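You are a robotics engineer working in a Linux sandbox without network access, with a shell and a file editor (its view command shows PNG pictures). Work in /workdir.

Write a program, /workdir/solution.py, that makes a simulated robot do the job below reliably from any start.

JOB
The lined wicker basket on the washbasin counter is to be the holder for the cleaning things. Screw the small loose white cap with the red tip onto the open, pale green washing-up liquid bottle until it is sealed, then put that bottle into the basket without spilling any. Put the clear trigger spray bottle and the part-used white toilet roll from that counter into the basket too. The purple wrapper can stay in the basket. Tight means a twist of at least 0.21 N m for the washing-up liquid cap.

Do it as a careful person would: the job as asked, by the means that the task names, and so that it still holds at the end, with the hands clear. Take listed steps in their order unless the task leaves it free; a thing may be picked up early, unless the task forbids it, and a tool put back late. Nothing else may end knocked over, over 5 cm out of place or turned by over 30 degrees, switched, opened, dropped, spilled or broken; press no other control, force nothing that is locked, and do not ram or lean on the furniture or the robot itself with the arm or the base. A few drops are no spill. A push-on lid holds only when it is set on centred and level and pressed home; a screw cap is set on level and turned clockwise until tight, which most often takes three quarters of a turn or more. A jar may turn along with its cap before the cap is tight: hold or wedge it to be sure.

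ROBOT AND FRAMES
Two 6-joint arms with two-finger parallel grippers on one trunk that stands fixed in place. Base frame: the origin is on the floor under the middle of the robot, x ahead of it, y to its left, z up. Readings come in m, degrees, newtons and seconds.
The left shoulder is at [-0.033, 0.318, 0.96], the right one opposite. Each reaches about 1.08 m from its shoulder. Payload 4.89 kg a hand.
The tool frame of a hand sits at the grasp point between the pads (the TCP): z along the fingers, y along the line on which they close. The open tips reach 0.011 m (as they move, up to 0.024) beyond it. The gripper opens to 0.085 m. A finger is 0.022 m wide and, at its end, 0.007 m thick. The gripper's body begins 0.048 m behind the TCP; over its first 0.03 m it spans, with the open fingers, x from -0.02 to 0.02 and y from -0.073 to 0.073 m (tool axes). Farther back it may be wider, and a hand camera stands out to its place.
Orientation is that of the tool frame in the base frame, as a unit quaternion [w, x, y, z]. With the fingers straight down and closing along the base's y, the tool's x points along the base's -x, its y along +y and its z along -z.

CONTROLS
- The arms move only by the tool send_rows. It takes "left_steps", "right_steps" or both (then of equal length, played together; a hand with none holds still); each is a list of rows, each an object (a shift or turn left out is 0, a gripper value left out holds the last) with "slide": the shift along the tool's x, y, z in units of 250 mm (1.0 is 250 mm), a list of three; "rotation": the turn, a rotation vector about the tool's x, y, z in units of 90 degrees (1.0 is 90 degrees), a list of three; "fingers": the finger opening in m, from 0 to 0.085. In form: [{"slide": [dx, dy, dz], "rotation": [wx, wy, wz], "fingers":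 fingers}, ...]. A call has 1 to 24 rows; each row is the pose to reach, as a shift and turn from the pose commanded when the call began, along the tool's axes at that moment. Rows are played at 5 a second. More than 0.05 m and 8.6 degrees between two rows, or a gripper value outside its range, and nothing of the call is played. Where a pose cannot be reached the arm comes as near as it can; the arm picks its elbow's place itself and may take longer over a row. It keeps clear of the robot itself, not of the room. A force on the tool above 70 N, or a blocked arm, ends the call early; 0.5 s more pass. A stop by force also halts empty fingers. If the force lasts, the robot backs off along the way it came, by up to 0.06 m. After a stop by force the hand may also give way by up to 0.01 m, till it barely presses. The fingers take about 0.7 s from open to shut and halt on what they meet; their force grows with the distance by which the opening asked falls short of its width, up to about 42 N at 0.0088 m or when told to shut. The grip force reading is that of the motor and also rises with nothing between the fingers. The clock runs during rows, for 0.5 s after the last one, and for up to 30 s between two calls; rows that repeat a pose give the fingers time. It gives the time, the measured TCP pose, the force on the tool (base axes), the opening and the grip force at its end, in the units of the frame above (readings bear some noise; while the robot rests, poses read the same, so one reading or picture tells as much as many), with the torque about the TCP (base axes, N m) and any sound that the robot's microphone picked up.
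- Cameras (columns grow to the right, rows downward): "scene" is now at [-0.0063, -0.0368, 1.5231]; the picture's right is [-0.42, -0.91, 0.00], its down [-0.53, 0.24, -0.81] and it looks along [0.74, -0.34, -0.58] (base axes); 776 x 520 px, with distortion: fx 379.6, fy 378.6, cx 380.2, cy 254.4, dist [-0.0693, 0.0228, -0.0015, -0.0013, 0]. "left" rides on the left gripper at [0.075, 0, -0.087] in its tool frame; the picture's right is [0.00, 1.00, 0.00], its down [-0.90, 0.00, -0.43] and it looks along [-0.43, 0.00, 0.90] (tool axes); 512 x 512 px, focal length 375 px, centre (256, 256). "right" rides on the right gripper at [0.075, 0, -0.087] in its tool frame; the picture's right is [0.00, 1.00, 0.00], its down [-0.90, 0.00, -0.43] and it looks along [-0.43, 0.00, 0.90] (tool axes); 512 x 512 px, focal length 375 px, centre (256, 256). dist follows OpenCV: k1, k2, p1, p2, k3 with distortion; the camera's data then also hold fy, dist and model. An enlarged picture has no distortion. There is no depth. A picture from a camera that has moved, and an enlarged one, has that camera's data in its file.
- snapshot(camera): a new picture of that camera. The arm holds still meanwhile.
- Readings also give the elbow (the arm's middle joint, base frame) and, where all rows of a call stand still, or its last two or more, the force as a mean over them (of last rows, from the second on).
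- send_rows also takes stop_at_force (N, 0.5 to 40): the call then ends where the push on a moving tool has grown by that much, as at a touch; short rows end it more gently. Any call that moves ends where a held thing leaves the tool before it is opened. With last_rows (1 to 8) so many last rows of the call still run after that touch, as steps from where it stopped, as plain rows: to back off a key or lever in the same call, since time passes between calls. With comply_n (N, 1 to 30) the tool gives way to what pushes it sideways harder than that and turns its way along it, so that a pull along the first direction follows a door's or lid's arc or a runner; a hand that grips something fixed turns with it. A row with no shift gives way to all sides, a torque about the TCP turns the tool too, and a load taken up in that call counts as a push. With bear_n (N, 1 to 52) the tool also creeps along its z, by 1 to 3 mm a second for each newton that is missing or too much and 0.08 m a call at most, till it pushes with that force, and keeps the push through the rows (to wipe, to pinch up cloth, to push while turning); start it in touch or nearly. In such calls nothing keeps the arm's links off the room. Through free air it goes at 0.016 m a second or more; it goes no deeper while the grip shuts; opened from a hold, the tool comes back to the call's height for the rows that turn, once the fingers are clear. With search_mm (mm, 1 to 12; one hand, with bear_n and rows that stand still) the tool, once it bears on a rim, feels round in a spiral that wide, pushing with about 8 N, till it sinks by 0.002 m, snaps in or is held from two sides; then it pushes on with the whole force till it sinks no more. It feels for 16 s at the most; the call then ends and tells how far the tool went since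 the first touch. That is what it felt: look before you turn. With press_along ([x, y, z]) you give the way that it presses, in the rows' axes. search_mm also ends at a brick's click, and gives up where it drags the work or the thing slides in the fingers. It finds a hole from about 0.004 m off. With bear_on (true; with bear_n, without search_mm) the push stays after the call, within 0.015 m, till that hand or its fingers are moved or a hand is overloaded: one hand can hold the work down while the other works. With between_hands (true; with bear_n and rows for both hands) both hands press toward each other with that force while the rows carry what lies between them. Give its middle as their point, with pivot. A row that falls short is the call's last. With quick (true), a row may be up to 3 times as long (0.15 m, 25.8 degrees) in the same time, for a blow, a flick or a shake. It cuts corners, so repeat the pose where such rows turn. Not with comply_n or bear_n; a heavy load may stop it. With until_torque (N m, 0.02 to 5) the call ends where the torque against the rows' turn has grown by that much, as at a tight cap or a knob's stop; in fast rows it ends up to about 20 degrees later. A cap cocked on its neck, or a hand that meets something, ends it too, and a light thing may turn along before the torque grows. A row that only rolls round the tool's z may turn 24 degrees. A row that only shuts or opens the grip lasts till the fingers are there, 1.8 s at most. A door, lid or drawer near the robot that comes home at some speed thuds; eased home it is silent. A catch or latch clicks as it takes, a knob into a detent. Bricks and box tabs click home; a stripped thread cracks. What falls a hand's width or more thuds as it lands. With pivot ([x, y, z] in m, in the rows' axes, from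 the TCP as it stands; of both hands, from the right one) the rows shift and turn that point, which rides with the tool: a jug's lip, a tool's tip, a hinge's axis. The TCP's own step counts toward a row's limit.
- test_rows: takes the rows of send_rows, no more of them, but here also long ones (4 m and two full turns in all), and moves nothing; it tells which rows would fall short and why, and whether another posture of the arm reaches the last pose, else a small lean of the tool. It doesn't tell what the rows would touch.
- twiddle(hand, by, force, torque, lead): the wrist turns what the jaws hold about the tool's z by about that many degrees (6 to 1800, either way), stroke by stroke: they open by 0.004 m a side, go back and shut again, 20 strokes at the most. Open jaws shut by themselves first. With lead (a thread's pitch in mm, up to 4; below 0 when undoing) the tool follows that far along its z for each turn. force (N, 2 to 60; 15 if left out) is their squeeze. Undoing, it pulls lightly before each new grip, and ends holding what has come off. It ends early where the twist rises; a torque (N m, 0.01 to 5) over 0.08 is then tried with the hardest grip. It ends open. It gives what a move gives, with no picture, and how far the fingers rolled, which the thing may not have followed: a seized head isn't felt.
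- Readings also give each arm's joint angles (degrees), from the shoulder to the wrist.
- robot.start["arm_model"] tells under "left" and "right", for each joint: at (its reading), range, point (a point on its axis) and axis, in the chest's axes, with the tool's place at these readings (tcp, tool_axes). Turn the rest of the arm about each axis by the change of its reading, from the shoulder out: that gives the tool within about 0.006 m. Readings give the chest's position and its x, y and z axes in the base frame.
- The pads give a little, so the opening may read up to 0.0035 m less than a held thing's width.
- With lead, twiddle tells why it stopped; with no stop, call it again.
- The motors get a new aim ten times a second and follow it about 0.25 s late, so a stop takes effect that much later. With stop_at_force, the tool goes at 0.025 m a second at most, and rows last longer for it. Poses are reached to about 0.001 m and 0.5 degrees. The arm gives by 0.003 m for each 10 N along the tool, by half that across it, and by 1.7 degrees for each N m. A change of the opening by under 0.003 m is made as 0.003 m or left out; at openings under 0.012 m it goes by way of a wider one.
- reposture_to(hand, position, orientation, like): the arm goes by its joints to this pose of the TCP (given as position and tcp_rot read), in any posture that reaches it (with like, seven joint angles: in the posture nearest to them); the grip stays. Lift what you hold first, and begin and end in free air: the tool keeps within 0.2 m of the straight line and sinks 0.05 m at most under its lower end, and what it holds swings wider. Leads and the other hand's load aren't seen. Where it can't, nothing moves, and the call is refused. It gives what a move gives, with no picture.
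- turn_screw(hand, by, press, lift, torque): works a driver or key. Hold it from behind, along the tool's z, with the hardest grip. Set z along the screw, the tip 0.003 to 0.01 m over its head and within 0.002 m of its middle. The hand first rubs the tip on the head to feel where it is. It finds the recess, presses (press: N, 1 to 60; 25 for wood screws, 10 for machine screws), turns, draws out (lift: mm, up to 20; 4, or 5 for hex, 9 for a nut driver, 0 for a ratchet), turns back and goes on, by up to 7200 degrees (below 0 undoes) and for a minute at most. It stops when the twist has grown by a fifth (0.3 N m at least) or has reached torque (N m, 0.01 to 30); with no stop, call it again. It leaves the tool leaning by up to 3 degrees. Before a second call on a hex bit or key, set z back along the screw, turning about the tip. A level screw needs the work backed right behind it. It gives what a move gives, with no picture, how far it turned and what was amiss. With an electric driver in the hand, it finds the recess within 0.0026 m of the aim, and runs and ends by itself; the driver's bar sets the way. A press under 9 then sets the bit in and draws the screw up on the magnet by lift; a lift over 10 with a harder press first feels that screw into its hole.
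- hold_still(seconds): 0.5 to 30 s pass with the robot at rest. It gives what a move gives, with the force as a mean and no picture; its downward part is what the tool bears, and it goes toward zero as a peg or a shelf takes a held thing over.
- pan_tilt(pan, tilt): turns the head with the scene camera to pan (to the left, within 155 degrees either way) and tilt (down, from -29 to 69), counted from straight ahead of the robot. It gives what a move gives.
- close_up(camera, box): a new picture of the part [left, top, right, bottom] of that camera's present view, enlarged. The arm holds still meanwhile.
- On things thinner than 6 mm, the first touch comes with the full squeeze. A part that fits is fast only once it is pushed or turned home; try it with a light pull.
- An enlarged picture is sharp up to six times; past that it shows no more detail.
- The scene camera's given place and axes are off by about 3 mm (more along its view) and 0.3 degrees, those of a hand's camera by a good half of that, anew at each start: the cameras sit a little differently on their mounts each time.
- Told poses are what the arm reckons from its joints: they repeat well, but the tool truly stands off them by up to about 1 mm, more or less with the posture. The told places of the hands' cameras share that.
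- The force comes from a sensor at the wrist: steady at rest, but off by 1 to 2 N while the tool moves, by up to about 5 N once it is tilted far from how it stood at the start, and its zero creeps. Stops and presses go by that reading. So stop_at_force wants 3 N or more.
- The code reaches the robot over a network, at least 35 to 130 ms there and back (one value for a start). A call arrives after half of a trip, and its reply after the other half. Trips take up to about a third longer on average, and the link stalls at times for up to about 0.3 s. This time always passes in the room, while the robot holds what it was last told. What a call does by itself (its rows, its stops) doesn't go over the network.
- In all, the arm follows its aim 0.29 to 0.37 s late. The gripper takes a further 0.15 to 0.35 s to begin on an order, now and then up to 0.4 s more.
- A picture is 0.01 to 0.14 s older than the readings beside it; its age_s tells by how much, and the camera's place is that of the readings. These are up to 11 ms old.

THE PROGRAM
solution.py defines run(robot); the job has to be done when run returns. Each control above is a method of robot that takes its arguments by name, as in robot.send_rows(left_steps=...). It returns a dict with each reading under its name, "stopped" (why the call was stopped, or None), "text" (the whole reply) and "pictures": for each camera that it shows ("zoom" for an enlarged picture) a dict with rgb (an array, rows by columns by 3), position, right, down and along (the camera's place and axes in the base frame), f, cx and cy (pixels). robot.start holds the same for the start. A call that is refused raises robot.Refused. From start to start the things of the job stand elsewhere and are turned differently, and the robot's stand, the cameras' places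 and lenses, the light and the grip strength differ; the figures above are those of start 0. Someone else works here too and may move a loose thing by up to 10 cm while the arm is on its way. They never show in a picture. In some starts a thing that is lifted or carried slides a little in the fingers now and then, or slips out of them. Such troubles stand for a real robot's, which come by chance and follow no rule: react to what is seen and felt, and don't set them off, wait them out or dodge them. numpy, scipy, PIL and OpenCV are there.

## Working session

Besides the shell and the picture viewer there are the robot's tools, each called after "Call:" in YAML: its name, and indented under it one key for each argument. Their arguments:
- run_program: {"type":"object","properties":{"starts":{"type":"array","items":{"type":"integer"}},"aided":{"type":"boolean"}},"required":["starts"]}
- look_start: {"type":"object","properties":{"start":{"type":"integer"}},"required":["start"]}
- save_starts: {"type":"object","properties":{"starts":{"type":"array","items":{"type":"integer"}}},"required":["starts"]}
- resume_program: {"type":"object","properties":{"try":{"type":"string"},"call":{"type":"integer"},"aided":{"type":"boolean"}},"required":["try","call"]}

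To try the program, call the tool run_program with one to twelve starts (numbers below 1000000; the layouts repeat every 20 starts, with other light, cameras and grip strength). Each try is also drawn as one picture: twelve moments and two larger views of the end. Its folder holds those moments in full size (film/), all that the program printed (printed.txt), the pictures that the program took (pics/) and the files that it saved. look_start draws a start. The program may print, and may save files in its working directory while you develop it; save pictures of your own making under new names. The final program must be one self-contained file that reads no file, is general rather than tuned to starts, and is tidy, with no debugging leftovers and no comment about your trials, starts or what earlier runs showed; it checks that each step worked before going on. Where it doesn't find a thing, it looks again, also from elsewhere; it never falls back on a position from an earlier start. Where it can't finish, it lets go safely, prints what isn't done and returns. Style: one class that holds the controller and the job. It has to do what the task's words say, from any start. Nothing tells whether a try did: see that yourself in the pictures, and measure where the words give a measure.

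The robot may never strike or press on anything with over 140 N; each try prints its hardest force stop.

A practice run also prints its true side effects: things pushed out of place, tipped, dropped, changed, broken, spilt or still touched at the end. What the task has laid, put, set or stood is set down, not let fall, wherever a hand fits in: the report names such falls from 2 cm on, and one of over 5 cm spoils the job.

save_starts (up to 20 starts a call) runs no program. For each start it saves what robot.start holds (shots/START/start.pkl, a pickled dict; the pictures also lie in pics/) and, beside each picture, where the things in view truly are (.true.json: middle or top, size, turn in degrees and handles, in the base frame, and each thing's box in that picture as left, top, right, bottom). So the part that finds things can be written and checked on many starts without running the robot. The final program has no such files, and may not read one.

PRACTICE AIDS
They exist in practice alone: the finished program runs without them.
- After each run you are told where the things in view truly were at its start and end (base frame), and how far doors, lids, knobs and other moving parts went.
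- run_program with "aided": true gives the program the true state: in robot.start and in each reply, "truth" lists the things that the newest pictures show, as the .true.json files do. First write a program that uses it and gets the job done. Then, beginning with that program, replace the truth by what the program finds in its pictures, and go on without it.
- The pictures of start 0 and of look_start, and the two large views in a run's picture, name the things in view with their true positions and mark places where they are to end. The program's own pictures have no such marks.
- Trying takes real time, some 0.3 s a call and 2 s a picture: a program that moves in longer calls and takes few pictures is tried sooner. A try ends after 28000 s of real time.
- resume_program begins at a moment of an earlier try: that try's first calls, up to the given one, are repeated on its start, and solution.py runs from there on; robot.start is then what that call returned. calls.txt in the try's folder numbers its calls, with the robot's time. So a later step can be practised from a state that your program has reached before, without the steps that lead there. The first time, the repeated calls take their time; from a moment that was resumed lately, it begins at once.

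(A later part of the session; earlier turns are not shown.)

View /workdir/tmp/m_r6.png

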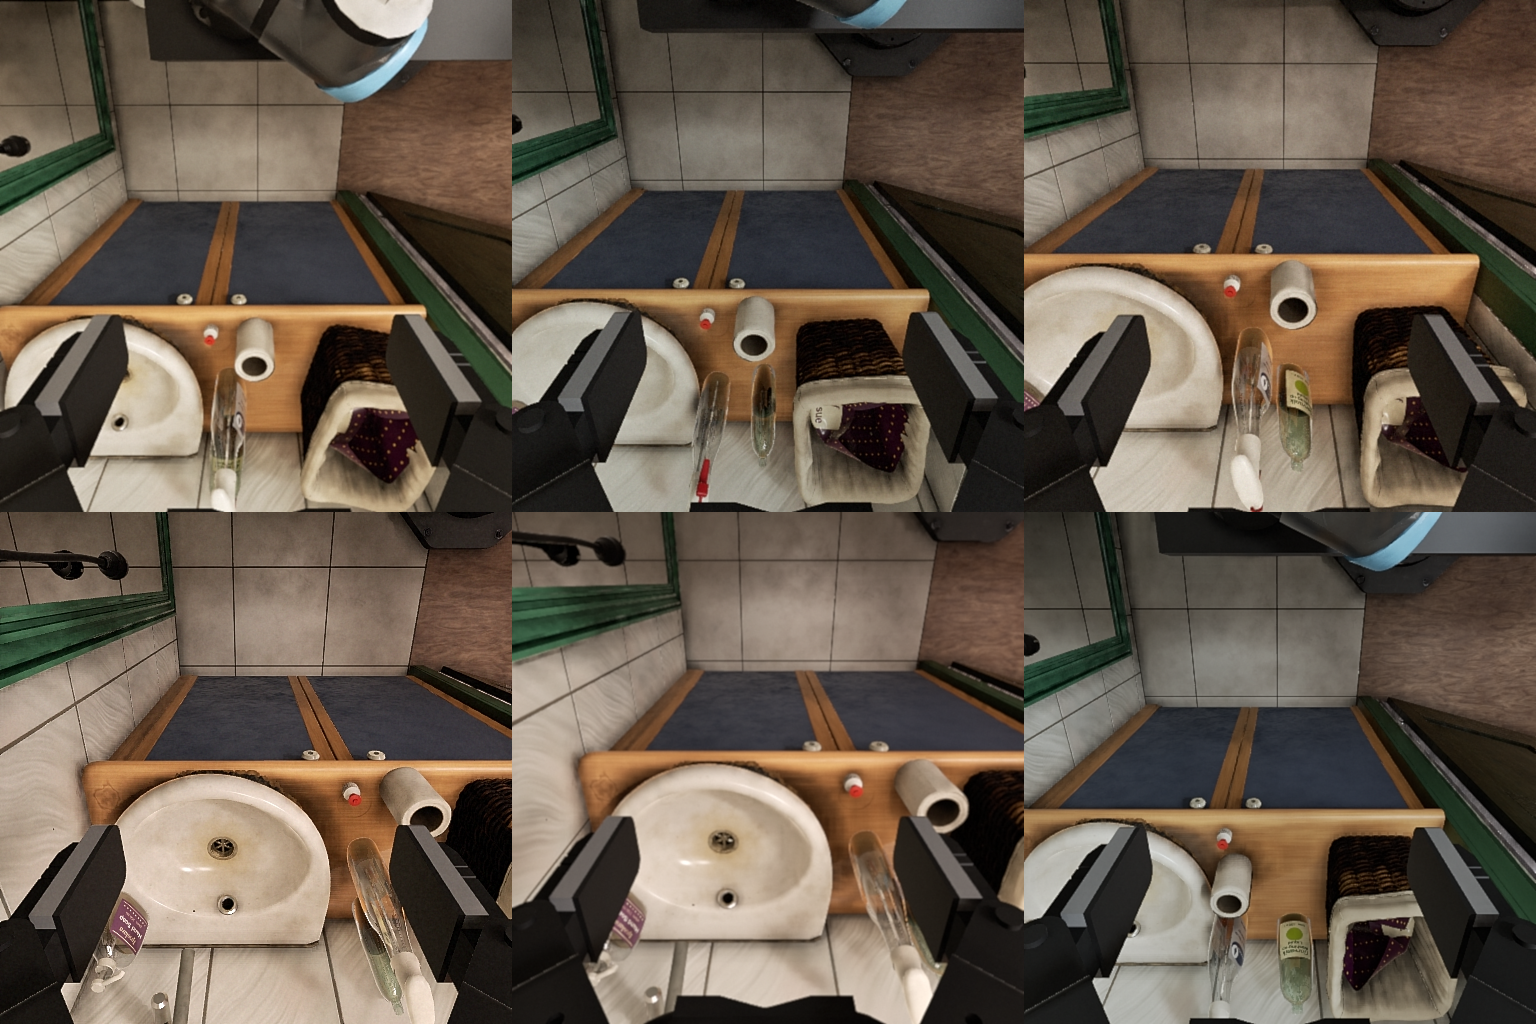

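View /workdir/tmp/m_r12.png

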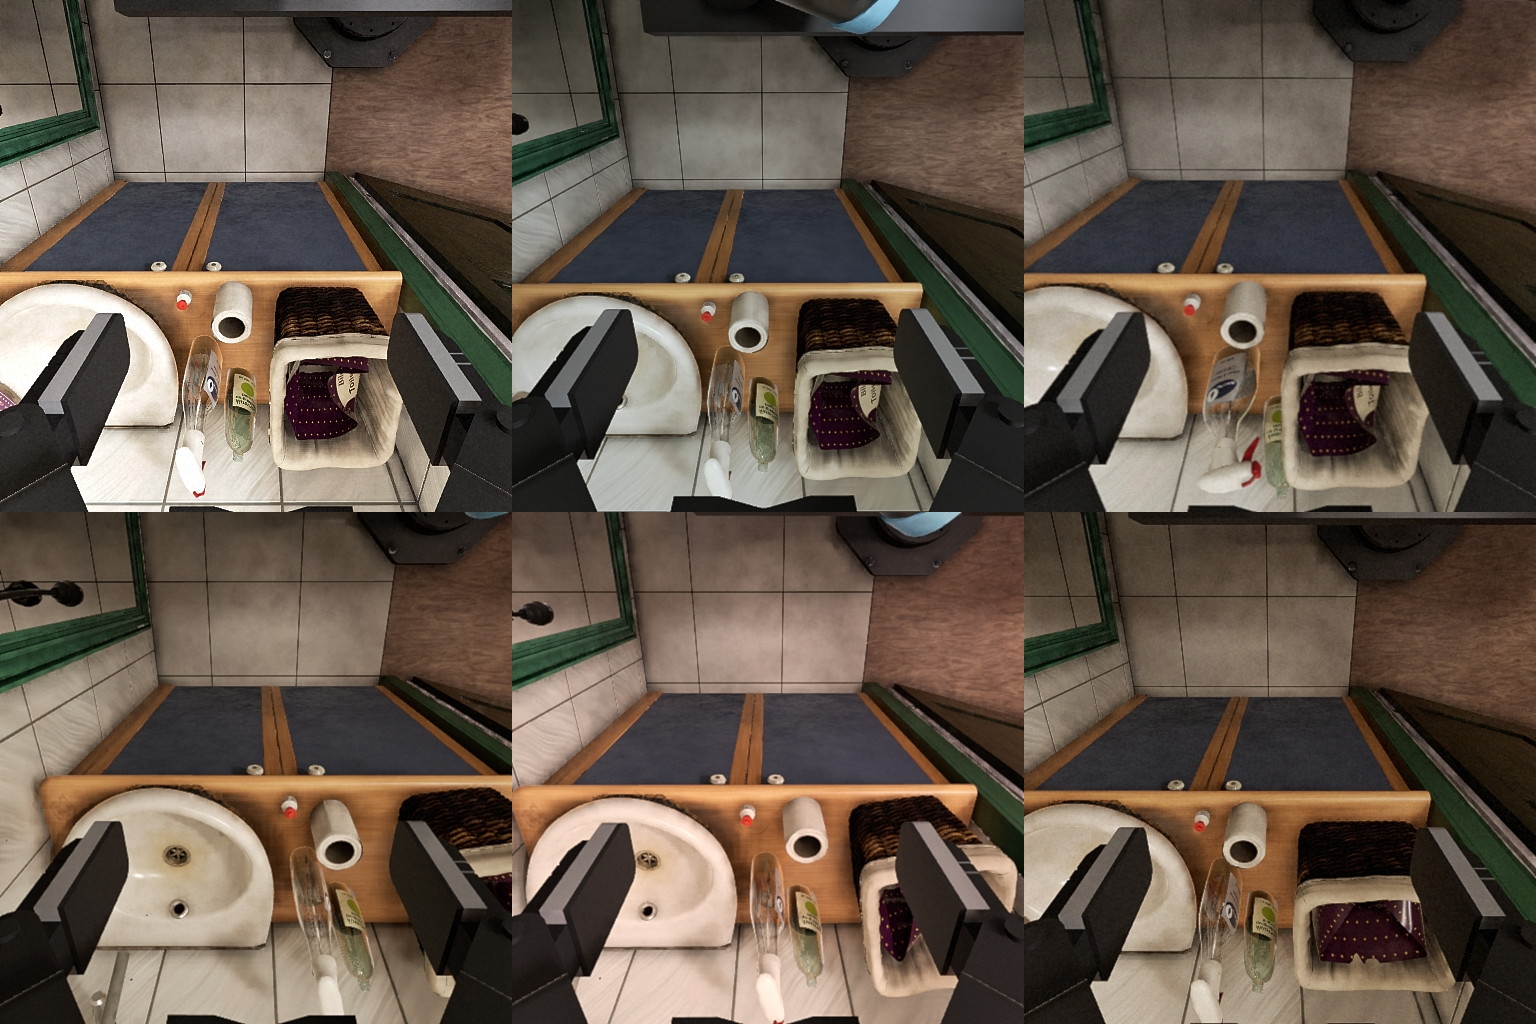

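Call:
look_start:
  start: 17

```text
time: 0.0
left_position: [0.388, -0.0025, 1.2825]
left_tcp_rot: [0.0, 0.001, 1.0, 0.0]
left_ft_force: [0.0, 0.0, 0.0]
left_moment: [0.0, 0.0, 0.0]
left_grip_width: 0.0851
left_grasp_force: 0.0
left_joint angles: [37.7, 7.1, 0.0, 61.5, 68.6, 90.0, 37.6]
left_elbow: [0.0979, 0.3819, 1.382]
right_position: [0.3288, -0.3414, 1.3315]
right_tcp_rot: [0.001, 0.0, 1.0, -0.001]
right_ft_force: [0.0, 0.0, 0.0]
right_moment: [0.0, 0.0, 0.0]
right_grip_width: 0.0851
right_grasp_force: 0.1
right_joint angles: [-12.2, -24.3, 0.0, 79.1, 55.0, 90.1, -12.2]
right_elbow: [-0.11, -0.376, 1.3469]
chest position: [0.0, -0.0001, 0.9602]
chest axes: [[1.0, -0.0004, 0.0], [0.0004, 1.0, 0.0], [0.0, 0.0, 1.0]]
head pan, tilt: [-21.2, 33.9]
pictures: runs/002_start17/pics/000_scene.png, runs/002_start17/pics/000_right.png, runs/002_start17/pics/000_left.png
```

```bash
mkdir -p /workdir/dev; cd /workdir; cat > dev/base.py <<'EOF'
import numpy as np, pickle, json, time
from scipy.spatial.transform import Rotation as Rot

def unit(v):
    v=np.asarray(v,float); return v/np.linalg.norm(v)
def frame(z,x):
    z=unit(z); x=unit(np.asarray(x,float)-z*np.dot(x,z)); return np.column_stack([x,np.cross(z,x),z])
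def tool(yaw,lean,roll=0):
    """lean from straight down toward heading yaw; camera on the near/under side at roll 0"""
    R0=np.array([[-1.,0,0],[0,1,0],[0,0,-1]])
    return Rot.from_euler('z',yaw,degrees=True).as_matrix()@Rot.from_euler('y',-lean,degrees=True).as_matrix()@R0@Rot.from_euler('z',roll,degrees=True).as_matrix()
class Dev:
    def __init__(s,robot):
        s.r=robot; s.last=robot.start; s.n=0; s.log=[]
    def pose(s,h):
        q=s.last[h+'_tcp_rot']
        return np.array(s.last[h+'_position']),Rot.from_quat([q[1],q[2],q[3],q[0]]).as_matrix()
    def call(s,name,show=False,**k):
        r=getattr(s.r,name)(**k)
        if 'right_position' in r: s.last=r
        if show: print(name,{a:b for a,b in k.items() if 'steps' not in a},'\n',r['text'],list(r.get('pictures',{})))
        elif r.get('stopped'): print(name,'STOPPED',r['stopped'])
        return r
    def move(s,h,p,R=None,f=None,step=0.04,ang=8,show=False,**k):
        p=np.asarray(p,float)
        while True:
            p0,R0=s.pose(h)
            if R is None: R=R0
            d=R0.T@(p-p0); w=Rot.from_matrix(R0.T@R).as_rotvec(degrees=True)
            n=int(max(1,np.ceil(np.linalg.norm(d)/step),np.ceil(np.linalg.norm(w)/ang)))
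            rows=[dict(slide=list(d*i/n/0.25),rotation=list(w*i/n/90)) for i in range(1,min(n,24)+1)]
            if f is not None:
                for r in rows: r['fingers']=f
            r=s.call('send_rows',show=show,**{h+'_steps':rows},**k)
            if n<=24 or r.get('stopped'): 
                e=np.linalg.norm(s.pose(h)[0]-p)
                if e>0.004: print('  short by',round(e,4),'at',p)
                return r
    def grip(s,h,f,n=1,show=False):
        return s.call('send_rows',show=show,**{h+'_steps':[dict(fingers=f)]*n})
    def snap(s,c,box=None,tag=''):
        r=s.call('snapshot',camera=c) if box is None else s.call('close_up',camera=c,box=box)
        pic=r['pictures'][c if box is None else 'zoom']
        s.log.append(dict(tag=tag,cam=c,pic=pic,truth=r.get('truth'),left=s.pose('left'),right=s.pose('right')))
        return pic
    def save(s):
        pickle.dump(s.log,open('log.pkl','wb'))
    def look(s,h,target,dist,yaw,pitch,roll=0,**k):
        """camera looks at target from dist, along heading yaw, pitch below the horizontal"""
        a=np.array([np.cos(np.radians(pitch))*np.cos(np.radians(yaw)),np.cos(np.radians(pitch))*np.sin(np.radians(yaw)),-np.sin(np.radians(pitch))])
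        lean=90-pitch+(-25.46 if roll==0 else 25.46)
        R=tool(yaw,lean,roll)
        p=np.asarray(target)-a*dist-R@np.array([0.075,0,-0.087])
        return s.move(h,p,R,**k)
EOF
cat dev/base.py > solution.py; cat >> solution.py <<'EOF'
def run(robot):
    d=Dev(robot)
    print(robot.start.get('truth'))
    d.move('right',[0.42,-0.40,1.28],tool(0,0),show=True)
    r=d.call('snapshot',camera='scene',show=True)
    d.snap('scene',[270,160,470,340],'zoom scene')
    d.move('right',[0.50,-0.40,1.25],tool(0,30),show=True); d.snap('right')
    d.move('right',[0.66,-0.40,1.24],tool(0,15)); d.snap('right')
    d.move('right',[0.70,-0.25,1.22],tool(0,0)); d.snap('right')
    d.move('right',[0.76,-0.25,1.20],tool(0,0)); d.snap('right')
    d.move('right',[0.76,-0.40,1.20],tool(0,0)); d.snap('right')
    d.move('right',[0.50,-0.42,1.20],tool(0,30))
    d.move('right',[0.50,-0.42,1.08],tool(0,50),show=True); d.snap('right')
    d.move('right',[0.50,-0.45,0.98],tool(0,50),show=True); d.snap('right')
    d.snap('right',[156,100,356,300])
    d.move('right',[0.50,-0.42,1.20],tool(0,30))
    d.snap('scene',[270,160,470,340],'zoom scene')
    d.save()
EOF
```

```text
(no output)
```

Call:
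run_program:
  starts: [0]
  aided: true

```text
start 0: the program ran to its end; ended at 18 s after 21 calls; force stops 0; side effects: none; picture: runs/003_start0/film.png
truly, at the start (base frame, m): washing-up liquid bottle middle [0.817, -0.377, 0.944], turned -130.0 degrees; lined wicker basket middle [0.707, -0.226, 0.948], turned -180.0 degrees; glass cleaner spray middle [0.769, -0.48, 0.978], turned 5.0 degrees; part-used toilet roll middle [0.667, -0.372, 0.896], turned -179.0 degrees; red spray trigger middle [0.729, -0.484, 1.068], turned to -0.0 degrees (shut 0.0, open 22.0); dark teal towel middle [0.494, 0.342, 1.288], its own corners [[0.611, 0.316, 0.894], [0.387, 0.371, 0.885], [0.361, 0.341, 1.284], [0.593, 0.293, 1.274]], 7% lying open
truly, at the end (base frame, m): washing-up liquid bottle middle [0.817, -0.377, 0.944], turned -130.0 degrees; lined wicker basket middle [0.707, -0.226, 0.948], turned -180.0 degrees; glass cleaner spray middle [0.769, -0.48, 0.978], turned 5.0 degrees; part-used toilet roll middle [0.667, -0.372, 0.896], turned -179.0 degrees; red spray trigger middle [0.729, -0.484, 1.068], turned to -0.0 degrees (shut 0.0, open 22.0); washing-up liquid cap middle [0.62, -0.48, 0.867], turned -180.0 degrees; purple toilet roll pack middle [0.707, -0.228, 0.928]; dark teal towel middle [0.494, 0.342, 1.288], its own corners [[0.611, 0.316, 0.894], [0.387, 0.371, 0.885], [0.361, 0.341, 1.284], [0.593, 0.293, 1.274]], 7% lying open
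truly, parts that move: red spray trigger turns from 0 (shut) to 22 (open) degrees: -0 at the start, -0 to -0 on the way, -0 at the end; hot tap knob turns from 0 (shut) to 90 (open) degrees: 0 at the start, 0 to 0 on the way, 0 at the end
 'scene'} 
 taken ['scene']
send_rows {} 
 time: 3.4
left_position: [0.384, -0.0541, 1.2981]
left_tcp_rot: [0.001, 0.0, 1.0, 0.0]
left_ft_force: [0.1, 0.3, -0.3]
left_moment: [-0.06, 0.01, 0.01]
left_grip_width: 0.0851
left_grasp_force: 0.2
left_joint angles: [42.2, 14.2, 0.0, 50.4, 64.6, 90.0, 42.1]
left_elbow: [0.133, 0.3451, 1.372]
right_position: [0.5001, -0.4005, 1.2501]
right_tcp_rot: [0.257, 0.0, 0.966, 0.0]
right_ft_force: [-1.1, -1.5, -1.2]
right_moment: [0.18, -0.23, 0.08]
right_grip_width: 0.0851
right_grasp_force: 0.1
right_joint angles: [-21.2, -25.5, 0.0, 105.3, 108.0, 79.7, -18.6]
right_elbow: [-0.1081, -0.3471, 1.3441]
right joints allow a turn about the tool's z of: [190.0, -150.0]
chest position: [0.0001, -0.0, 0.9598]
chest axes: [[1.0, 0.0, 0.0001], [0.0, 1.0, 0.0], [-0.0001, 0.0, 1.0]]
head pan, tilt: [-24.8, 35.5] []
send_rows {} 
 time: 13.8
left_position: [0.3841, -0.0541, 1.2981]
left_tcp_rot: [0.001, 0.0, 1.0, 0.0]
left_ft_force: [-0.1, 0.5, -0.2]
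left_moment: [-0.06, -0.03, 0.01]
left_grip_width: 0.0851
left_grasp_force: 0.0
left_joint angles: [42.2, 14.2, 0.0, 50.4, 64.6, 90.0, 42.1]
left_elbow: [0.133, 0.345, 1.372]
right_position: [0.5001, -0.4203, 1.0803]
right_tcp_rot: [0.422, 0.001, 0.907, -0.001]
right_ft_force: [-0.8, -1.6, -0.2]
right_moment: [0.15, -0.11, 0.16]
right_grip_width: 0.0851
right_grasp_force: 0.0
right_joint angles: [-31.7, -29.5, 0.0, 144.4, 160.3, 66.4, -21.7]
right_elbow: [-0.1141, -0.3041, 1.33]
right joints allow a turn about the tool's z of: [190.0, -150.0]
chest position: [0.0002, -0.0, 0.9598]
chest axes: [[1.0, 0.0, 0.0], [0.0, 1.0, 0.0], [0.0, 0.0, 1.0]]
head pan, tilt: [-24.8, 35.5] []
send_rows {} 
 time: 15.3
left_position: [0.3842, -0.0541, 1.2981]
left_tcp_rot: [0.001, 0.0, 1.0, 0.0]
left_ft_force: [0.0, 0.2, -0.5]
left_moment: [-0.04, -0.01, 0.01]
left_grip_width: 0.0851
left_grasp_force: 0.1
left_joint angles: [42.2, 14.2, 0.0, 50.4, 64.7, 90.0, 42.1]
left_elbow: [0.133, 0.345, 1.372]
right_position: [0.5001, -0.4505, 0.9804]
right_tcp_rot: [0.422, 0.0, 0.907, -0.001]
right_ft_force: [-1.7, -1.7, -0.6]
right_moment: [0.16, -0.24, 0.16]
right_grip_width: 0.0851
right_grasp_force: 0.1
right_joint angles: [-38.3, -13.7, 0.0, 154.8, 184.1, 61.8, -26.9]
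right_elbow: [-0.015, -0.3521, 1.3732]
right joints allow a turn about the tool's z of: [200.0, -140.0]
chest position: [0.0003, -0.0, 0.9598]
chest axes: [[1.0, 0.0, -0.0001], [0.0, 1.0, 0.0], [0.0001, 0.0, 1.0]]
head pan, tilt: [-24.8, 35.5] []
```

```bash
cd /workdir; ls -R runs/003_start0; cat runs/003_start0/calls.txt | cut -c1-200; head -c 3500 runs/003_start0/printed.txt; cat > dev/mont.py <<'EOF'
import sys
from PIL import Image
def mont(files,out,W=3,sz=512):
    ims=[Image.open(f).convert('RGB') for f in files]
    ims=[i.resize((sz,int(i.height*sz/i.width)),Image.LANCZOS) for i in ims]
    h=max(i.height for i in ims); H=(len(ims)+W-1)//W
    m=Image.new('RGB',(sz*W,h*H))
    for k,i in enumerate(ims): m.paste(i,((k%W)*sz,(k//W)*h))
    m.save(out)
if __name__=='__main__':
    mont(sys.argv[4:],sys.argv[1],int(sys.argv[2]),int(sys.argv[3]))
EOF
python3 -c "
import pickle
for l in pickle.load(open('runs/003_start0/log.pkl','rb')):
    print(l['pic']['rgb'].shape,l['pic']['f'],l['pic']['cx'],l['pic']['cy'],[t for t in l['truth'] if 'cap' in t['name'] or 'purple' in t['name']] if l['truth'] else None)
"
```

```text
runs/003_start0:
calls.txt
film
film.png
log.pkl
pics
printed.txt
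solution.py

runs/003_start0/film:
00_0s.png
01_0s.png
02_2s.png
03_2s.png
04_7s.png
05_7s.png
06_12s.png
07_12s.png
08_17s.png
09_17s.png
10_18s.png
11_18s.png

runs/003_start0/pics:
000_left.json
000_left.png
000_right.json
000_right.png
000_scene.json
000_scene.png
002_scene.json
002_scene.png
003_zoom.json
003_zoom.png
005_right.json
005_right.png
007_right.json
007_right.png
010_right.json
010_right.png
012_right.json
012_right.png
014_right.json
014_right.png
018_right.json
018_right.png
020_right.json
020_right.png
021_zoom.json
021_zoom.png
024_zoom.json
024_zoom.png
1 1.6 s send_rows
2 1.7 s snapshot
3 1.8 s close_up
4 3.4 s send_rows
5 3.5 s snapshot
6 5.4 s send_rows
7 5.5 s snapshot
8 7.1 s send_rows
9 7.2 s snapshot
10 8.3 s send_rows
11 8.4 s snapshot
12 10.0 s send_rows
13 10.1 s snapshot
14 12.3 s send_rows
15 13.8 s send_rows
16 13.9 s snapshot
17 15.3 s send_rows
18 15.4 s snapshot
19 15.5 s close_up
20 17.5 s send_rows
21 17.5 s close_up
[{'name': 'washing-up liquid bottle', 'centre': [0.817, -0.377, 0.944], 'size': [0.07, 0.045, 0.192], 'yaw': -130.0, 'tilt': 0, 'foot_top_z': [0.848, 1.04]}, {'name': 'lined wicker basket', 'centre': [0.707, -0.226, 0.948], 'size': [0.236, 0.192, 0.2], 'yaw': -180.0, 'tilt': 0, 'foot_top_z': [0.848, 1.048]}, {'name': 'glass cleaner spray', 'centre': [0.769, -0.48, 0.978], 'size': [0.105, 0.054, 0.261], 'yaw': 5.0, 'tilt': 0, 'foot_top_z': [0.848, 1.109]}, {'name': 'part-used toilet roll', 'centre': [0.667, -0.372, 0.896], 'size': [0.068, 0.068, 0.097], 'yaw': -179.0, 'tilt': 0, 'foot_top_z': [0.848, 0.945]}, {'name': 'red spray trigger', 'centre': [0.729, -0.484, 1.068], 'handles': [[0.724, -0.484, 1.062]], 'moves': 'turns', 'axis': [0.08, -1.0, 0.0], 'pivot': [0.737, -0.483, 1.09], 'now': -0.0, 'shut_open': [0.0, 22.0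]}, {'name': 'dark teal towel', 'centre': [0.494, 0.342, 1.288], 'corners': [[0.596, 0.29, 1.46], [0.615, 0.321, 1.202], [0.38, 0.387, 1.383], [0.361, 0.341, 1.284]], 'top_z': 1.574, 'own_corners': [[0.611, 0.316, 0.894], [0.387, 0.371, 0.885], [0.361, 0.341, 1.284], [0.593, 0.293, 1.274]], 'lies_open': 0.07}]
send_rows {} 
 time: 1.6
left_position: [0.3841, -0.0541, 1.2981]
left_tcp_rot: [0.001, 0.0, 1.0, 0.0]
left_ft_force: [0.1, 0.2, -0.5]
left_moment: [-0.05, 0.01, 0.0]
left_grip_width: 0.0851
left_grasp_force: 0.1
left_joint angles: [42.2, 14.2, 0.0, 50.4, 64.6, 90.0, 42.1]
left_elbow: [0.133, 0.3451, 1.372]
right_position: [0.4199, -0.3999, 1.2798]
right_tcp_rot: [0.0, 0.0, 1.0, 0.0]
right_ft_force: [-0.7, 0.2, -0.5]
right_moment: [-0.03, -0.1, 0.01]
right_grip_width: 0.0851
right_grasp_force: 0.1
right_joint angles: [-18.6, -17.1, 0.0, 83.7, 66.6, 90.0, -18.6]
right_elbow: [-0.0561, -0.3731, 1.3662]
right joints allow a turn about the tool's z of: [190.0, -150.0]
chest position: [0.0002, -0.0, 0.9598]
chest axes: [[1.0, 0.0, 0.0], [0.0, 1.0, 0.0], [0.0, 0.0, 1.0]]
head pan, tilt: [-24.8, 35.5] []
snapshot {'camera': 'scene'} 
 taken ['scene']
send_rows {} 
 time: 3.4
left_position: [0.384, -0.0541, 1.2981]
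left_tcp_rot: [0.001, 0.0, 1.0, 0.0]
left_ft_force: [0.1, 0.3, -0.3]
left_moment: [-0.06, 0.01, 0.01]
left_grip_width: 0.0851
left_grasp_force: 0.2
left_joint angles: [42.2, 14.2, 0.0, 50.4, 64.6, 90.0, 42.1]
left_elbow: [0.133, 0.3451, 1.372]
right_position: [0.5001, -0.4005, 1.2501]
right_tcp_rot: [0.257, 0.0, 0.966, 0.0]
right_ft_force: [-1.1, -1.5, -1.2]
right_moment: [0.18, -0.23, 0.08]
right_grip_width: 0.0851
right_grasp_force: 0.1
right_joint angles: [-21.2, -25.5, 0.0, 105.3, 108.0, 79.7, -18.6]
right_elbow: [-0.1081, -0.3471, 1.3441]
right joints allow a turn about the tool's z of: [190.0, -150.0]
chest position: [0.0001, -0.0, 0.9598]
chest axes: [[1.0, 0.0, 0.0001], [0.0, 1.0, 0.0], [-0.0001, 0.0, 1.0]]
head pan, tilt: [-24.8, 35.5] []
send_rows {} 
 time: 13.8
left_position: [0.3841, -0.0541, 1.2981]
left_tcp_rot: [0.001, 0.0, 1.0, 0.0]
left_ft_force: [-0.1, 0.5, -0.2]
left_moment: [-0.06, -0.03, 0.01]
left_grip_width: 0.0851
left_grasp_force: 0.0
left_joint angles: [42.2, 14.2, 0.0, 50.4, 64.6, 90.0, 42.1]
left_elbow: [0.133, 0.345, 1.372]
right_position: [0.5001, -0.4203, 1.0803]
right_tcp_rot: [0.422, 0.001, 0.907, -0.001]
right_ft_force: [-0.8, -1.6, -0.2]
right_moment: [0.15, -0.11, 0.16]
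right_grip_width: 0.0851
right_grasp_force: 0.0
right_joint angles: [-31.7, -29.5, 0.0, 144.4, 160.3, 66.4, -21.7]
right_elbow: [-0.1141, -0.3041, 1.33]
right joints allow a turn about the tool's z of: [190.0, -(519, 776, 3) 1083.2 417.2 272.1 []
(512, 512, 3) 374.7 256.0 256.0 [{'name': 'washing-up liquid cap', 'centre': [0.62, -0.48, 0.867], 'size': [0.025, 0.025, 0.039], 'yaw': -180.0, 'tilt': 0, 'foot_top_z': [0.848, 0.887]}, {'name': 'purple toilet roll pack', 'centre': [0.707, -0.228, 0.928], 'corners': [[0.621, -0.278, 0.859], [0.793, -0.278, 0.859], [0.793, -0.174, 0.859], [0.621, -0.174, 0.859]], 'top_z': 1.023}]
(512, 512, 3) 374.7 256.0 256.0 [{'name': 'purple toilet roll pack', 'centre': [0.707, -0.228, 0.928], 'corners': [[0.621, -0.278, 0.859], [0.793, -0.278, 0.859], [0.793, -0.174, 0.859], [0.621, -0.174, 0.859]], 'top_z': 1.023}, {'name': 'washing-up liquid cap', 'centre': [0.62, -0.48, 0.867], 'size': [0.025, 0.025, 0.039], 'yaw': -180.0, 'tilt': 0, 'foot_top_z': [0.848, 0.887]}]
(512, 512, 3) 374.7 256.0 256.0 [{'name': 'purple toilet roll pack', 'centre': [0.707, -0.228, 0.928], 'corners': [[0.621, -0.278, 0.859], [0.793, -0.278, 0.859], [0.793, -0.174, 0.859], [0.621, -0.174, 0.859]], 'top_z': 1.023}, {'name': 'washing-up liquid cap', 'centre': [0.62, -0.48, 0.867], 'size': [0.025, 0.025, 0.039], 'yaw': -180.0, 'tilt': 0, 'foot_top_z': [0.848, 0.887]}]
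(512, 512, 3) 374.7 256.0 256.0 [{'name': 'purple toilet roll pack', 'centre': [0.707, -0.228, 0.928], 'corners': [[0.621, -0.278, 0.859], [0.793, -0.278, 0.859], [0.793, -0.174, 0.859], [0.621, -0.174, 0.859]], 'top_z': 1.023}, {'name': 'washing-up liquid cap', 'centre': [0.62, -0.48, 0.867], 'size': [0.025, 0.025, 0.039], 'yaw': -180.0, 'tilt': 0, 'foot_top_z': [0.848, 0.887]}]
(512, 512, 3) 374.7 256.0 256.0 [{'name': 'purple toilet roll pack', 'centre': [0.707, -0.228, 0.928], 'corners': [[0.621, -0.278, 0.859], [0.793, -0.278, 0.859], [0.793, -0.174, 0.859], [0.621, -0.174, 0.859]], 'top_z': 1.023}, {'name': 'washing-up liquid cap', 'centre': [0.62, -0.48, 0.867], 'size': [0.025, 0.025, 0.039], 'yaw': -180.0, 'tilt': 0, 'foot_top_z': [0.848, 0.887]}]
(512, 512, 3) 374.7 256.0 256.0 [{'name': 'washing-up liquid cap', 'centre': [0.62, -0.48, 0.867], 'size': [0.025, 0.025, 0.039], 'yaw': -180.0, 'tilt': 0, 'foot_top_z': [0.848, 0.887]}, {'name': 'purple toilet roll pack', 'centre': [0.707, -0.228, 0.928], 'corners': [[0.621, -0.278, 0.859], [0.793, -0.278, 0.859], [0.793, -0.174, 0.859], [0.621, -0.174, 0.859]], 'top_z': 1.023}]
(512, 512, 3) 374.7 256.0 256.0 [{'name': 'washing-up liquid cap', 'centre': [0.62, -0.48, 0.867], 'size': [0.025, 0.025, 0.039], 'yaw': -180.0, 'tilt': 0, 'foot_top_z': [0.848, 0.887]}, {'name': 'purple toilet roll pack', 'centre': [0.707, -0.228, 0.928], 'corners': [[0.621, -0.278, 0.859], [0.793, -0.278, 0.859], [0.793, -0.174, 0.859], [0.621, -0.174, 0.859]], 'top_z': 1.023}]
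(512, 512, 3) 959.2 256.0 399.4 [{'name': 'washing-up liquid cap', 'centre': [0.62, -0.48, 0.867], 'size': [0.025, 0.025, 0.039], 'yaw': -180.0, 'tilt': 0, 'foot_top_z': [0.848, 0.887]}, {'name': 'purple toilet roll pack', 'centre': [0.707, -0.228, 0.928], 'corners': [[0.621, -0.278, 0.859], [0.793, -0.278, 0.859], [0.793, -0.174, 0.859], [0.621, -0.174, 0.859]], 'top_z': 1.023}]
(519, 776, 3) 1083.2 417.2 272.1 [{'name': 'washing-up liquid cap', 'centre': [0.62, -0.48, 0.867], 'size': [0.025, 0.025, 0.039], 'yaw': -180.0, 'tilt': 0, 'foot_top_z': [0.848, 0.887]}, {'name': 'purple toilet roll pack', 'centre': [0.707, -0.228, 0.928], 'corners': [[0.621, -0.278, 0.859], [0.793, -0.278, 0.859], [0.793, -0.174, 0.859], [0.621, -0.174, 0.859]], 'top_z': 1.023}]
```

View /workdir/runs/003_start0/film.png

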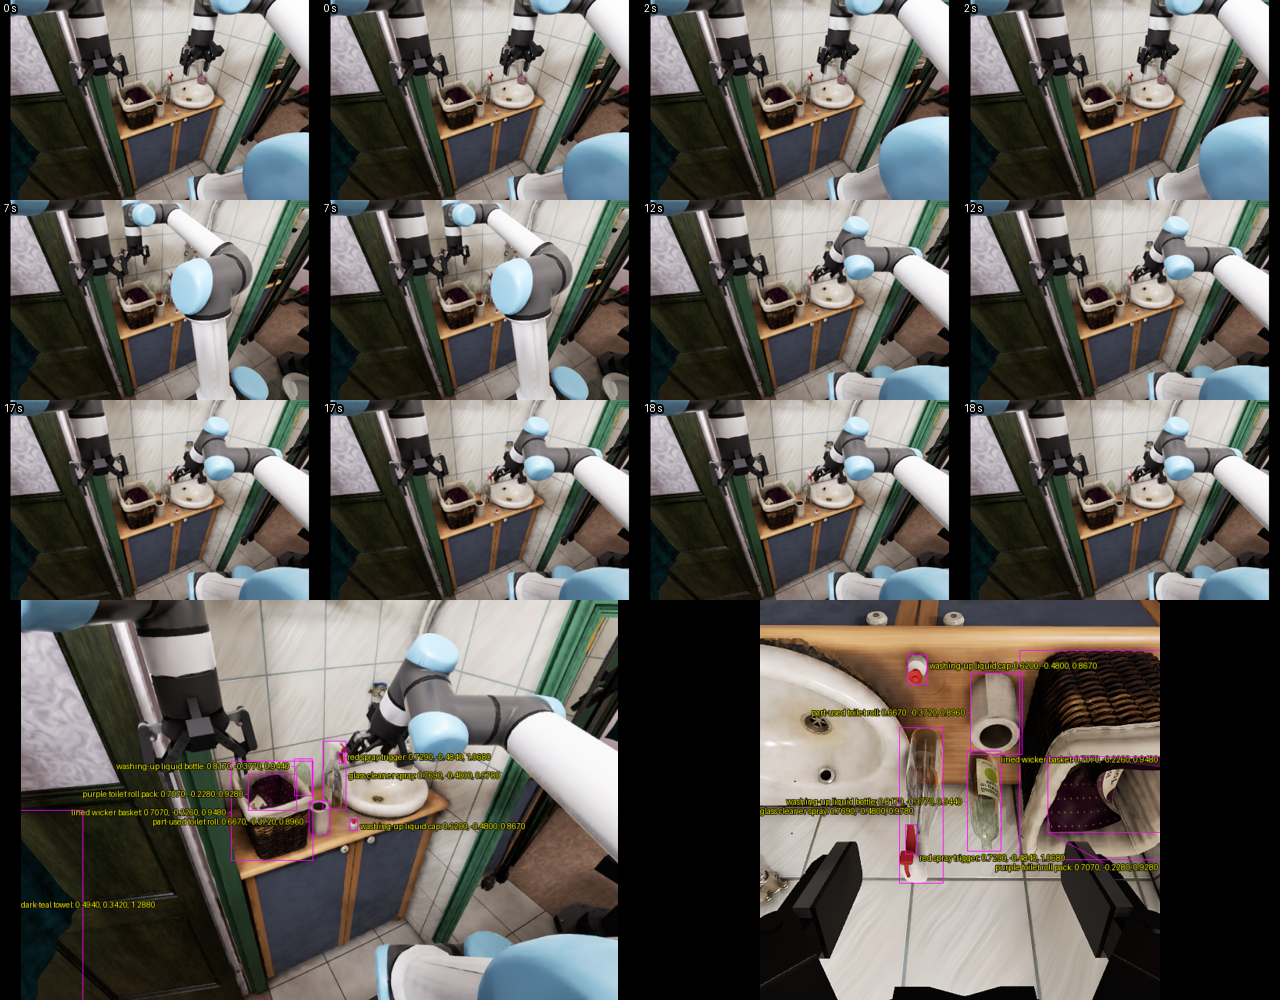

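```bash
cd /workdir; P=runs/003_start0/pics; python3 dev/mont.py tmp/a.png 3 560 $P/007_right.png $P/010_right.png $P/012_right.png $P/014_right.png $P/018_right.png $P/020_right.png
```

```text
(no output)
```

View /workdir/tmp/a.png

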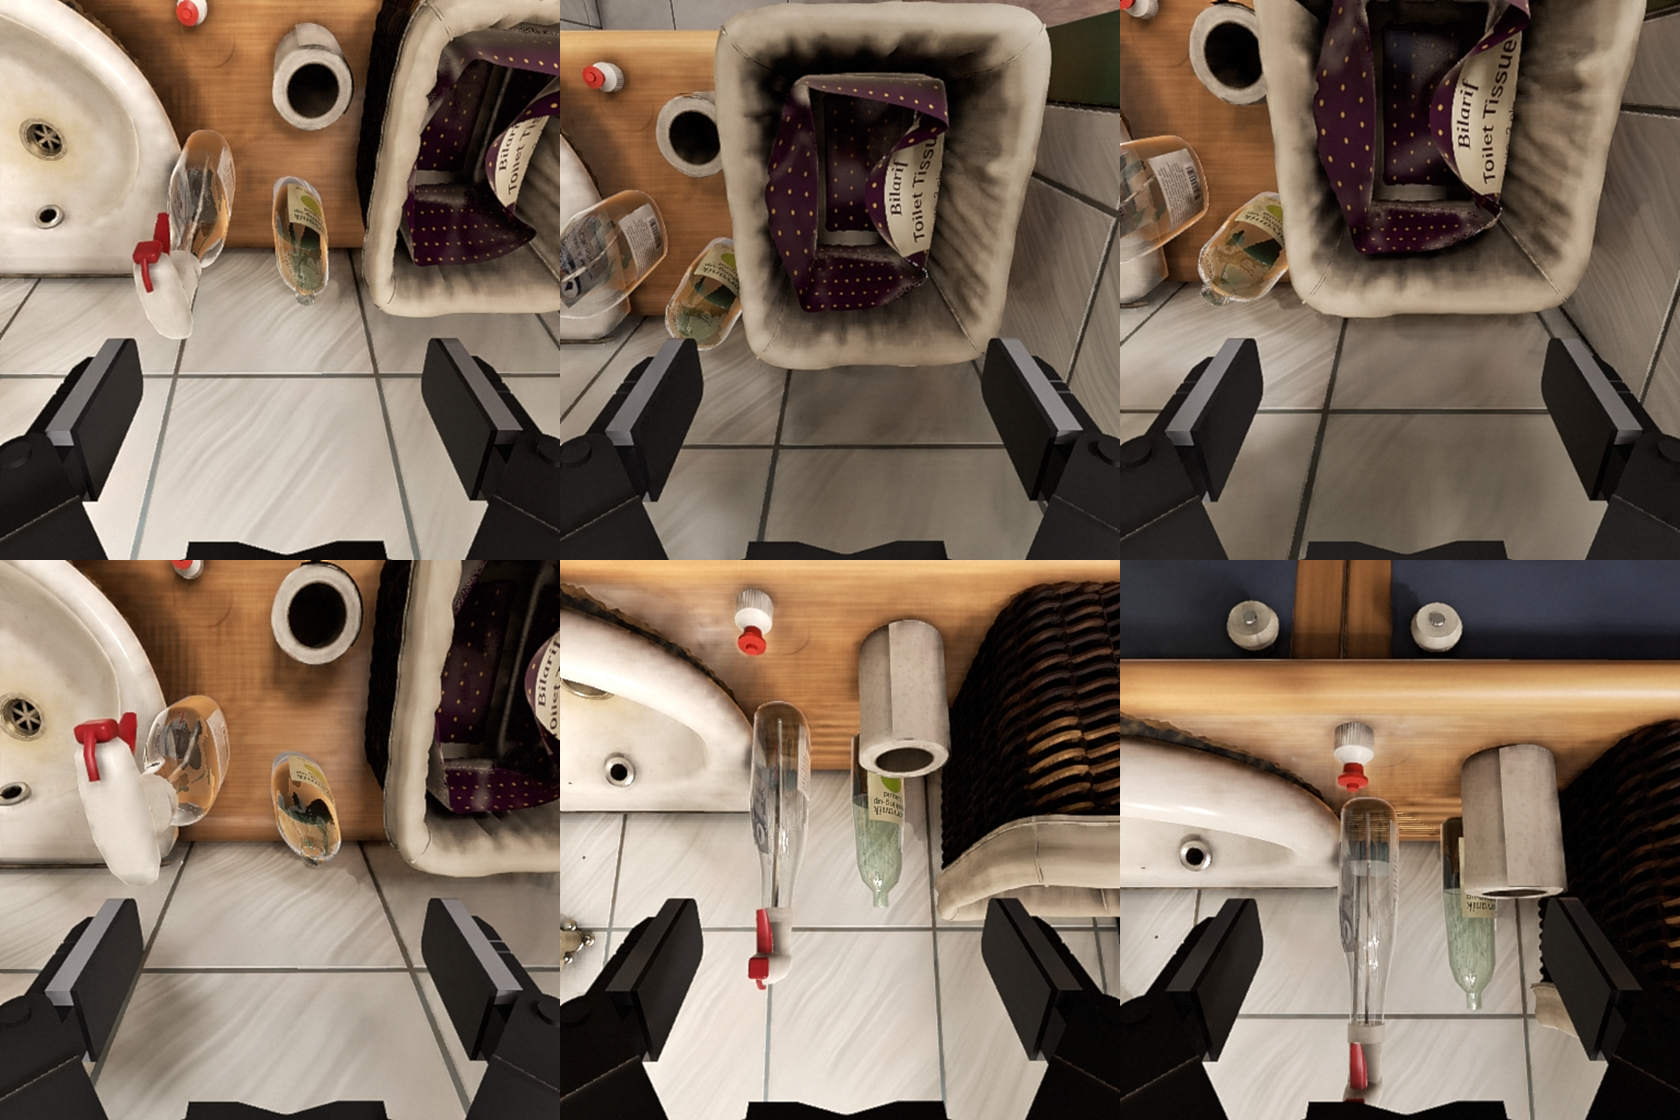

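View /workdir/runs/003_start0/pics/003_zoom.png

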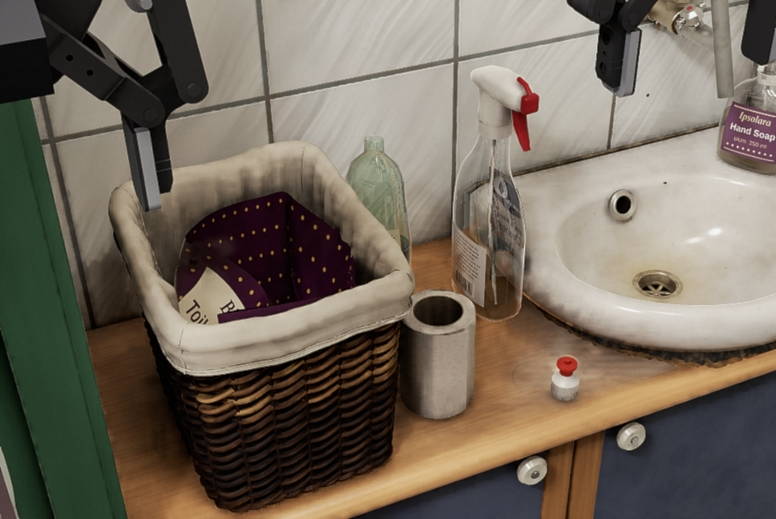

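```bash
cd /workdir; cat >> dev/base.py <<'EOF'
def proj(pic,P):
    d=np.asarray(P,float)-pic['position']; z=d@pic['along']
    return np.stack([pic['cx']+pic['f']*(d@pic['right'])/z,pic['cy']+pic.get('fy',pic['f'])*(d@pic['down'])/z],-1)
def box_at(pic,P,half):
    u=proj(pic,P); r=half*pic['f']/((np.asarray(P)-pic['position'])@pic['along'])
    h,w=pic['rgb'].shape[:2]; r=min(r,h/2-1); u=np.clip(u,r,[w-r,h-r])
    return [int(u[0]-r),int(u[1]-r),int(u[0]+r),int(u[1]+r)]
def truth(T,k):
    return [t for t in T if k in t['name']][0]
EOF
cat dev/base.py > solution.py; cat >> solution.py <<'EOF'
def run(robot):
    d=Dev(robot); T=robot.start['truth']
    b=np.array(truth(T,'liquid bottle')['centre']); s=np.array(truth(T,'cleaner')['centre']); k=np.array(truth(T,'basket')['centre'])
    d.move('right',[0.50,-0.42,1.20],tool(0,30))
    d.move('right',[0.52,-0.40,1.09],tool(0,60)); p=d.snap('right')
    for P,h in ((b,0.12),(b+[0,0,0.08],0.04),(s,0.15),(s+[0,0,0.09],0.065)): d.snap('right',box_at(p,P,h))
    d.move('right',[0.52,-0.48,0.97],tool(0,50)); p=d.snap('right')
    c=np.array(truth(d.log[-1]['truth'],'liquid cap')['centre'])
    d.snap('right',box_at(p,c,0.035))
    d.move('right',[0.50,-0.42,1.20],tool(0,30))
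    d.move('right',[0.45,-0.30,1.10],tool(0,50)); p=d.snap('right')
    d.move('right',[0.50,-0.42,1.20],tool(0,30))
    d.look('right',[k[0],k[1],1.0],0.36,0,80); d.snap('right')
    print(d.pose('right'))
    d.move('right',[0.50,-0.30,1.22],tool(0,0))
    p=d.snap('left'); 
    d.move('right',[0.45,-0.25,1.15],tool(0,0),f=0.025)
    p=d.snap('scene'); d.snap('scene',box_at(p,[0.45,-0.25,1.22],0.13),'grip25')
    d.move('right',[0.45,-0.25,1.15],tool(-30,0),f=0.025); d.snap('scene',box_at(p,[0.45,-0.25,1.22],0.13),'grip25')
    d.move('right',[0.45,-0.25,1.15],tool(60,0),f=0.025); d.snap('scene',box_at(p,[0.45,-0.25,1.22],0.13),'grip25')
    d.move('right',[0.45,-0.25,1.15],tool(-30,0),f=0.068); d.snap('scene',box_at(p,[0.45,-0.25,1.22],0.13),'grip68')
    d.save()
EOF
```

```text
(no output)
```

Call:
run_program:
  starts: [14,11]
  aided: true

```text
start 14: the program ran to its end; ended at 28 s after 27 calls; force stops 0; side effects: none; picture: runs/004_start14/film.png
truly, at the start (base frame, m): washing-up liquid bottle middle [0.864, -0.325, 0.944], turned -85.0 degrees; lined wicker basket middle [0.707, -0.226, 0.948], turned 180.0 degrees; glass cleaner spray middle [0.734, -0.402, 0.978], turned -65.0 degrees; part-used toilet roll middle [0.615, -0.385, 0.896], turned -116.0 degrees; dark teal towel middle [0.494, 0.342, 1.288], its own corners [[0.611, 0.316, 0.894], [0.387, 0.371, 0.885], [0.362, 0.341, 1.284], [0.593, 0.292, 1.274]], 7% lying open
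truly, at the end (base frame, m): washing-up liquid bottle middle [0.864, -0.325, 0.944], turned -85.0 degrees; lined wicker basket middle [0.707, -0.226, 0.948], turned 180.0 degrees; glass cleaner spray middle [0.734, -0.402, 0.978], turned -65.0 degrees; part-used toilet roll middle [0.615, -0.385, 0.896], turned -116.0 degrees; purple toilet roll pack middle [0.707, -0.229, 0.928]; dark teal towel middle [0.494, 0.342, 1.288], its own corners [[0.611, 0.316, 0.894], [0.387, 0.371, 0.885], [0.362, 0.341, 1.284], [0.593, 0.292, 1.274]], 7% lying open; washing-up liquid cap middle [0.62, -0.48, 0.867], turned 180.0 degrees
truly, parts that move: red spray trigger turns from 0 (shut) to 22 (open) degrees: -0 at the start, -0 to -0 on the way, -0 at the end; hot tap knob turns from 0 (shut) to 90 (open) degrees: 0 at the start, 0 to 0 on the way, 0 at the end
  short by 0.0067 at [ 0.69358171 -0.226       1.25068631]
(array([ 0.6888, -0.2306,  1.2496]), array([[-9.69231046e-01, -7.44410170e-04, -2.46151630e-01],
       [ 7.44410170e-04,  9.99981990e-01, -5.95528136e-03],
       [ 2.46151630e-01, -5.95528136e-03, -9.69213036e-01]]))

start 11: the program ran to its end; ended at 25 s after 27 calls; force stops 0; side effects: none; picture: runs/004_start11/film.png
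truly, at the start (base frame, m): washing-up liquid bottle middle [0.839, -0.349, 0.944], turned -89.0 degrees; lined wicker basket middle [0.729, -0.202, 0.948], turned -179.0 degrees; glass cleaner spray middle [0.818, -0.473, 0.978], turned -162.0 degrees; part-used toilet roll middle [0.697, -0.465, 0.896], turned 68.0 degrees; dark teal towel middle [0.494, 0.343, 1.288], its own corners [[0.611, 0.316, 0.894], [0.387, 0.372, 0.885], [0.362, 0.341, 1.283], [0.593, 0.292, 1.274]], 7% lying open
truly, at the end (base frame, m): washing-up liquid bottle middle [0.839, -0.349, 0.944], turned -89.0 degrees; lined wicker basket middle [0.729, -0.202, 0.948], turned -179.0 degrees; glass cleaner spray middle [0.818, -0.473, 0.978], turned -162.0 degrees; part-used toilet roll middle [0.697, -0.465, 0.896], turned 68.0 degrees; purple toilet roll pack middle [0.728, -0.209, 0.923]; washing-up liquid cap middle [0.62, -0.48, 0.867], turned -180.0 degrees; dark teal towel middle [0.494, 0.343, 1.288], its own corners [[0.611, 0.316, 0.894], [0.387, 0.372, 0.885], [0.362, 0.341, 1.283], [0.593, 0.292, 1.274]], 7% lying open
truly, parts that move: red spray trigger turns from 0 (shut) to 22 (open) degrees: -0 at the start, -0 to -0 on the way, -0 at the end; hot tap knob turns from 0 (shut) to 90 (open) degrees: 0 at the start, 0 to 0 on the way, 0 at the end
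  short by 0.0219 at [ 0.71558171 -0.202       1.25068631]
(array([ 0.7004, -0.2167,  1.2451]), array([[-0.97792749, -0.00262043, -0.20892809],
       [-0.00135926,  0.99997998, -0.00617974],
       [ 0.20894011, -0.00575935, -0.97791148]]))
```

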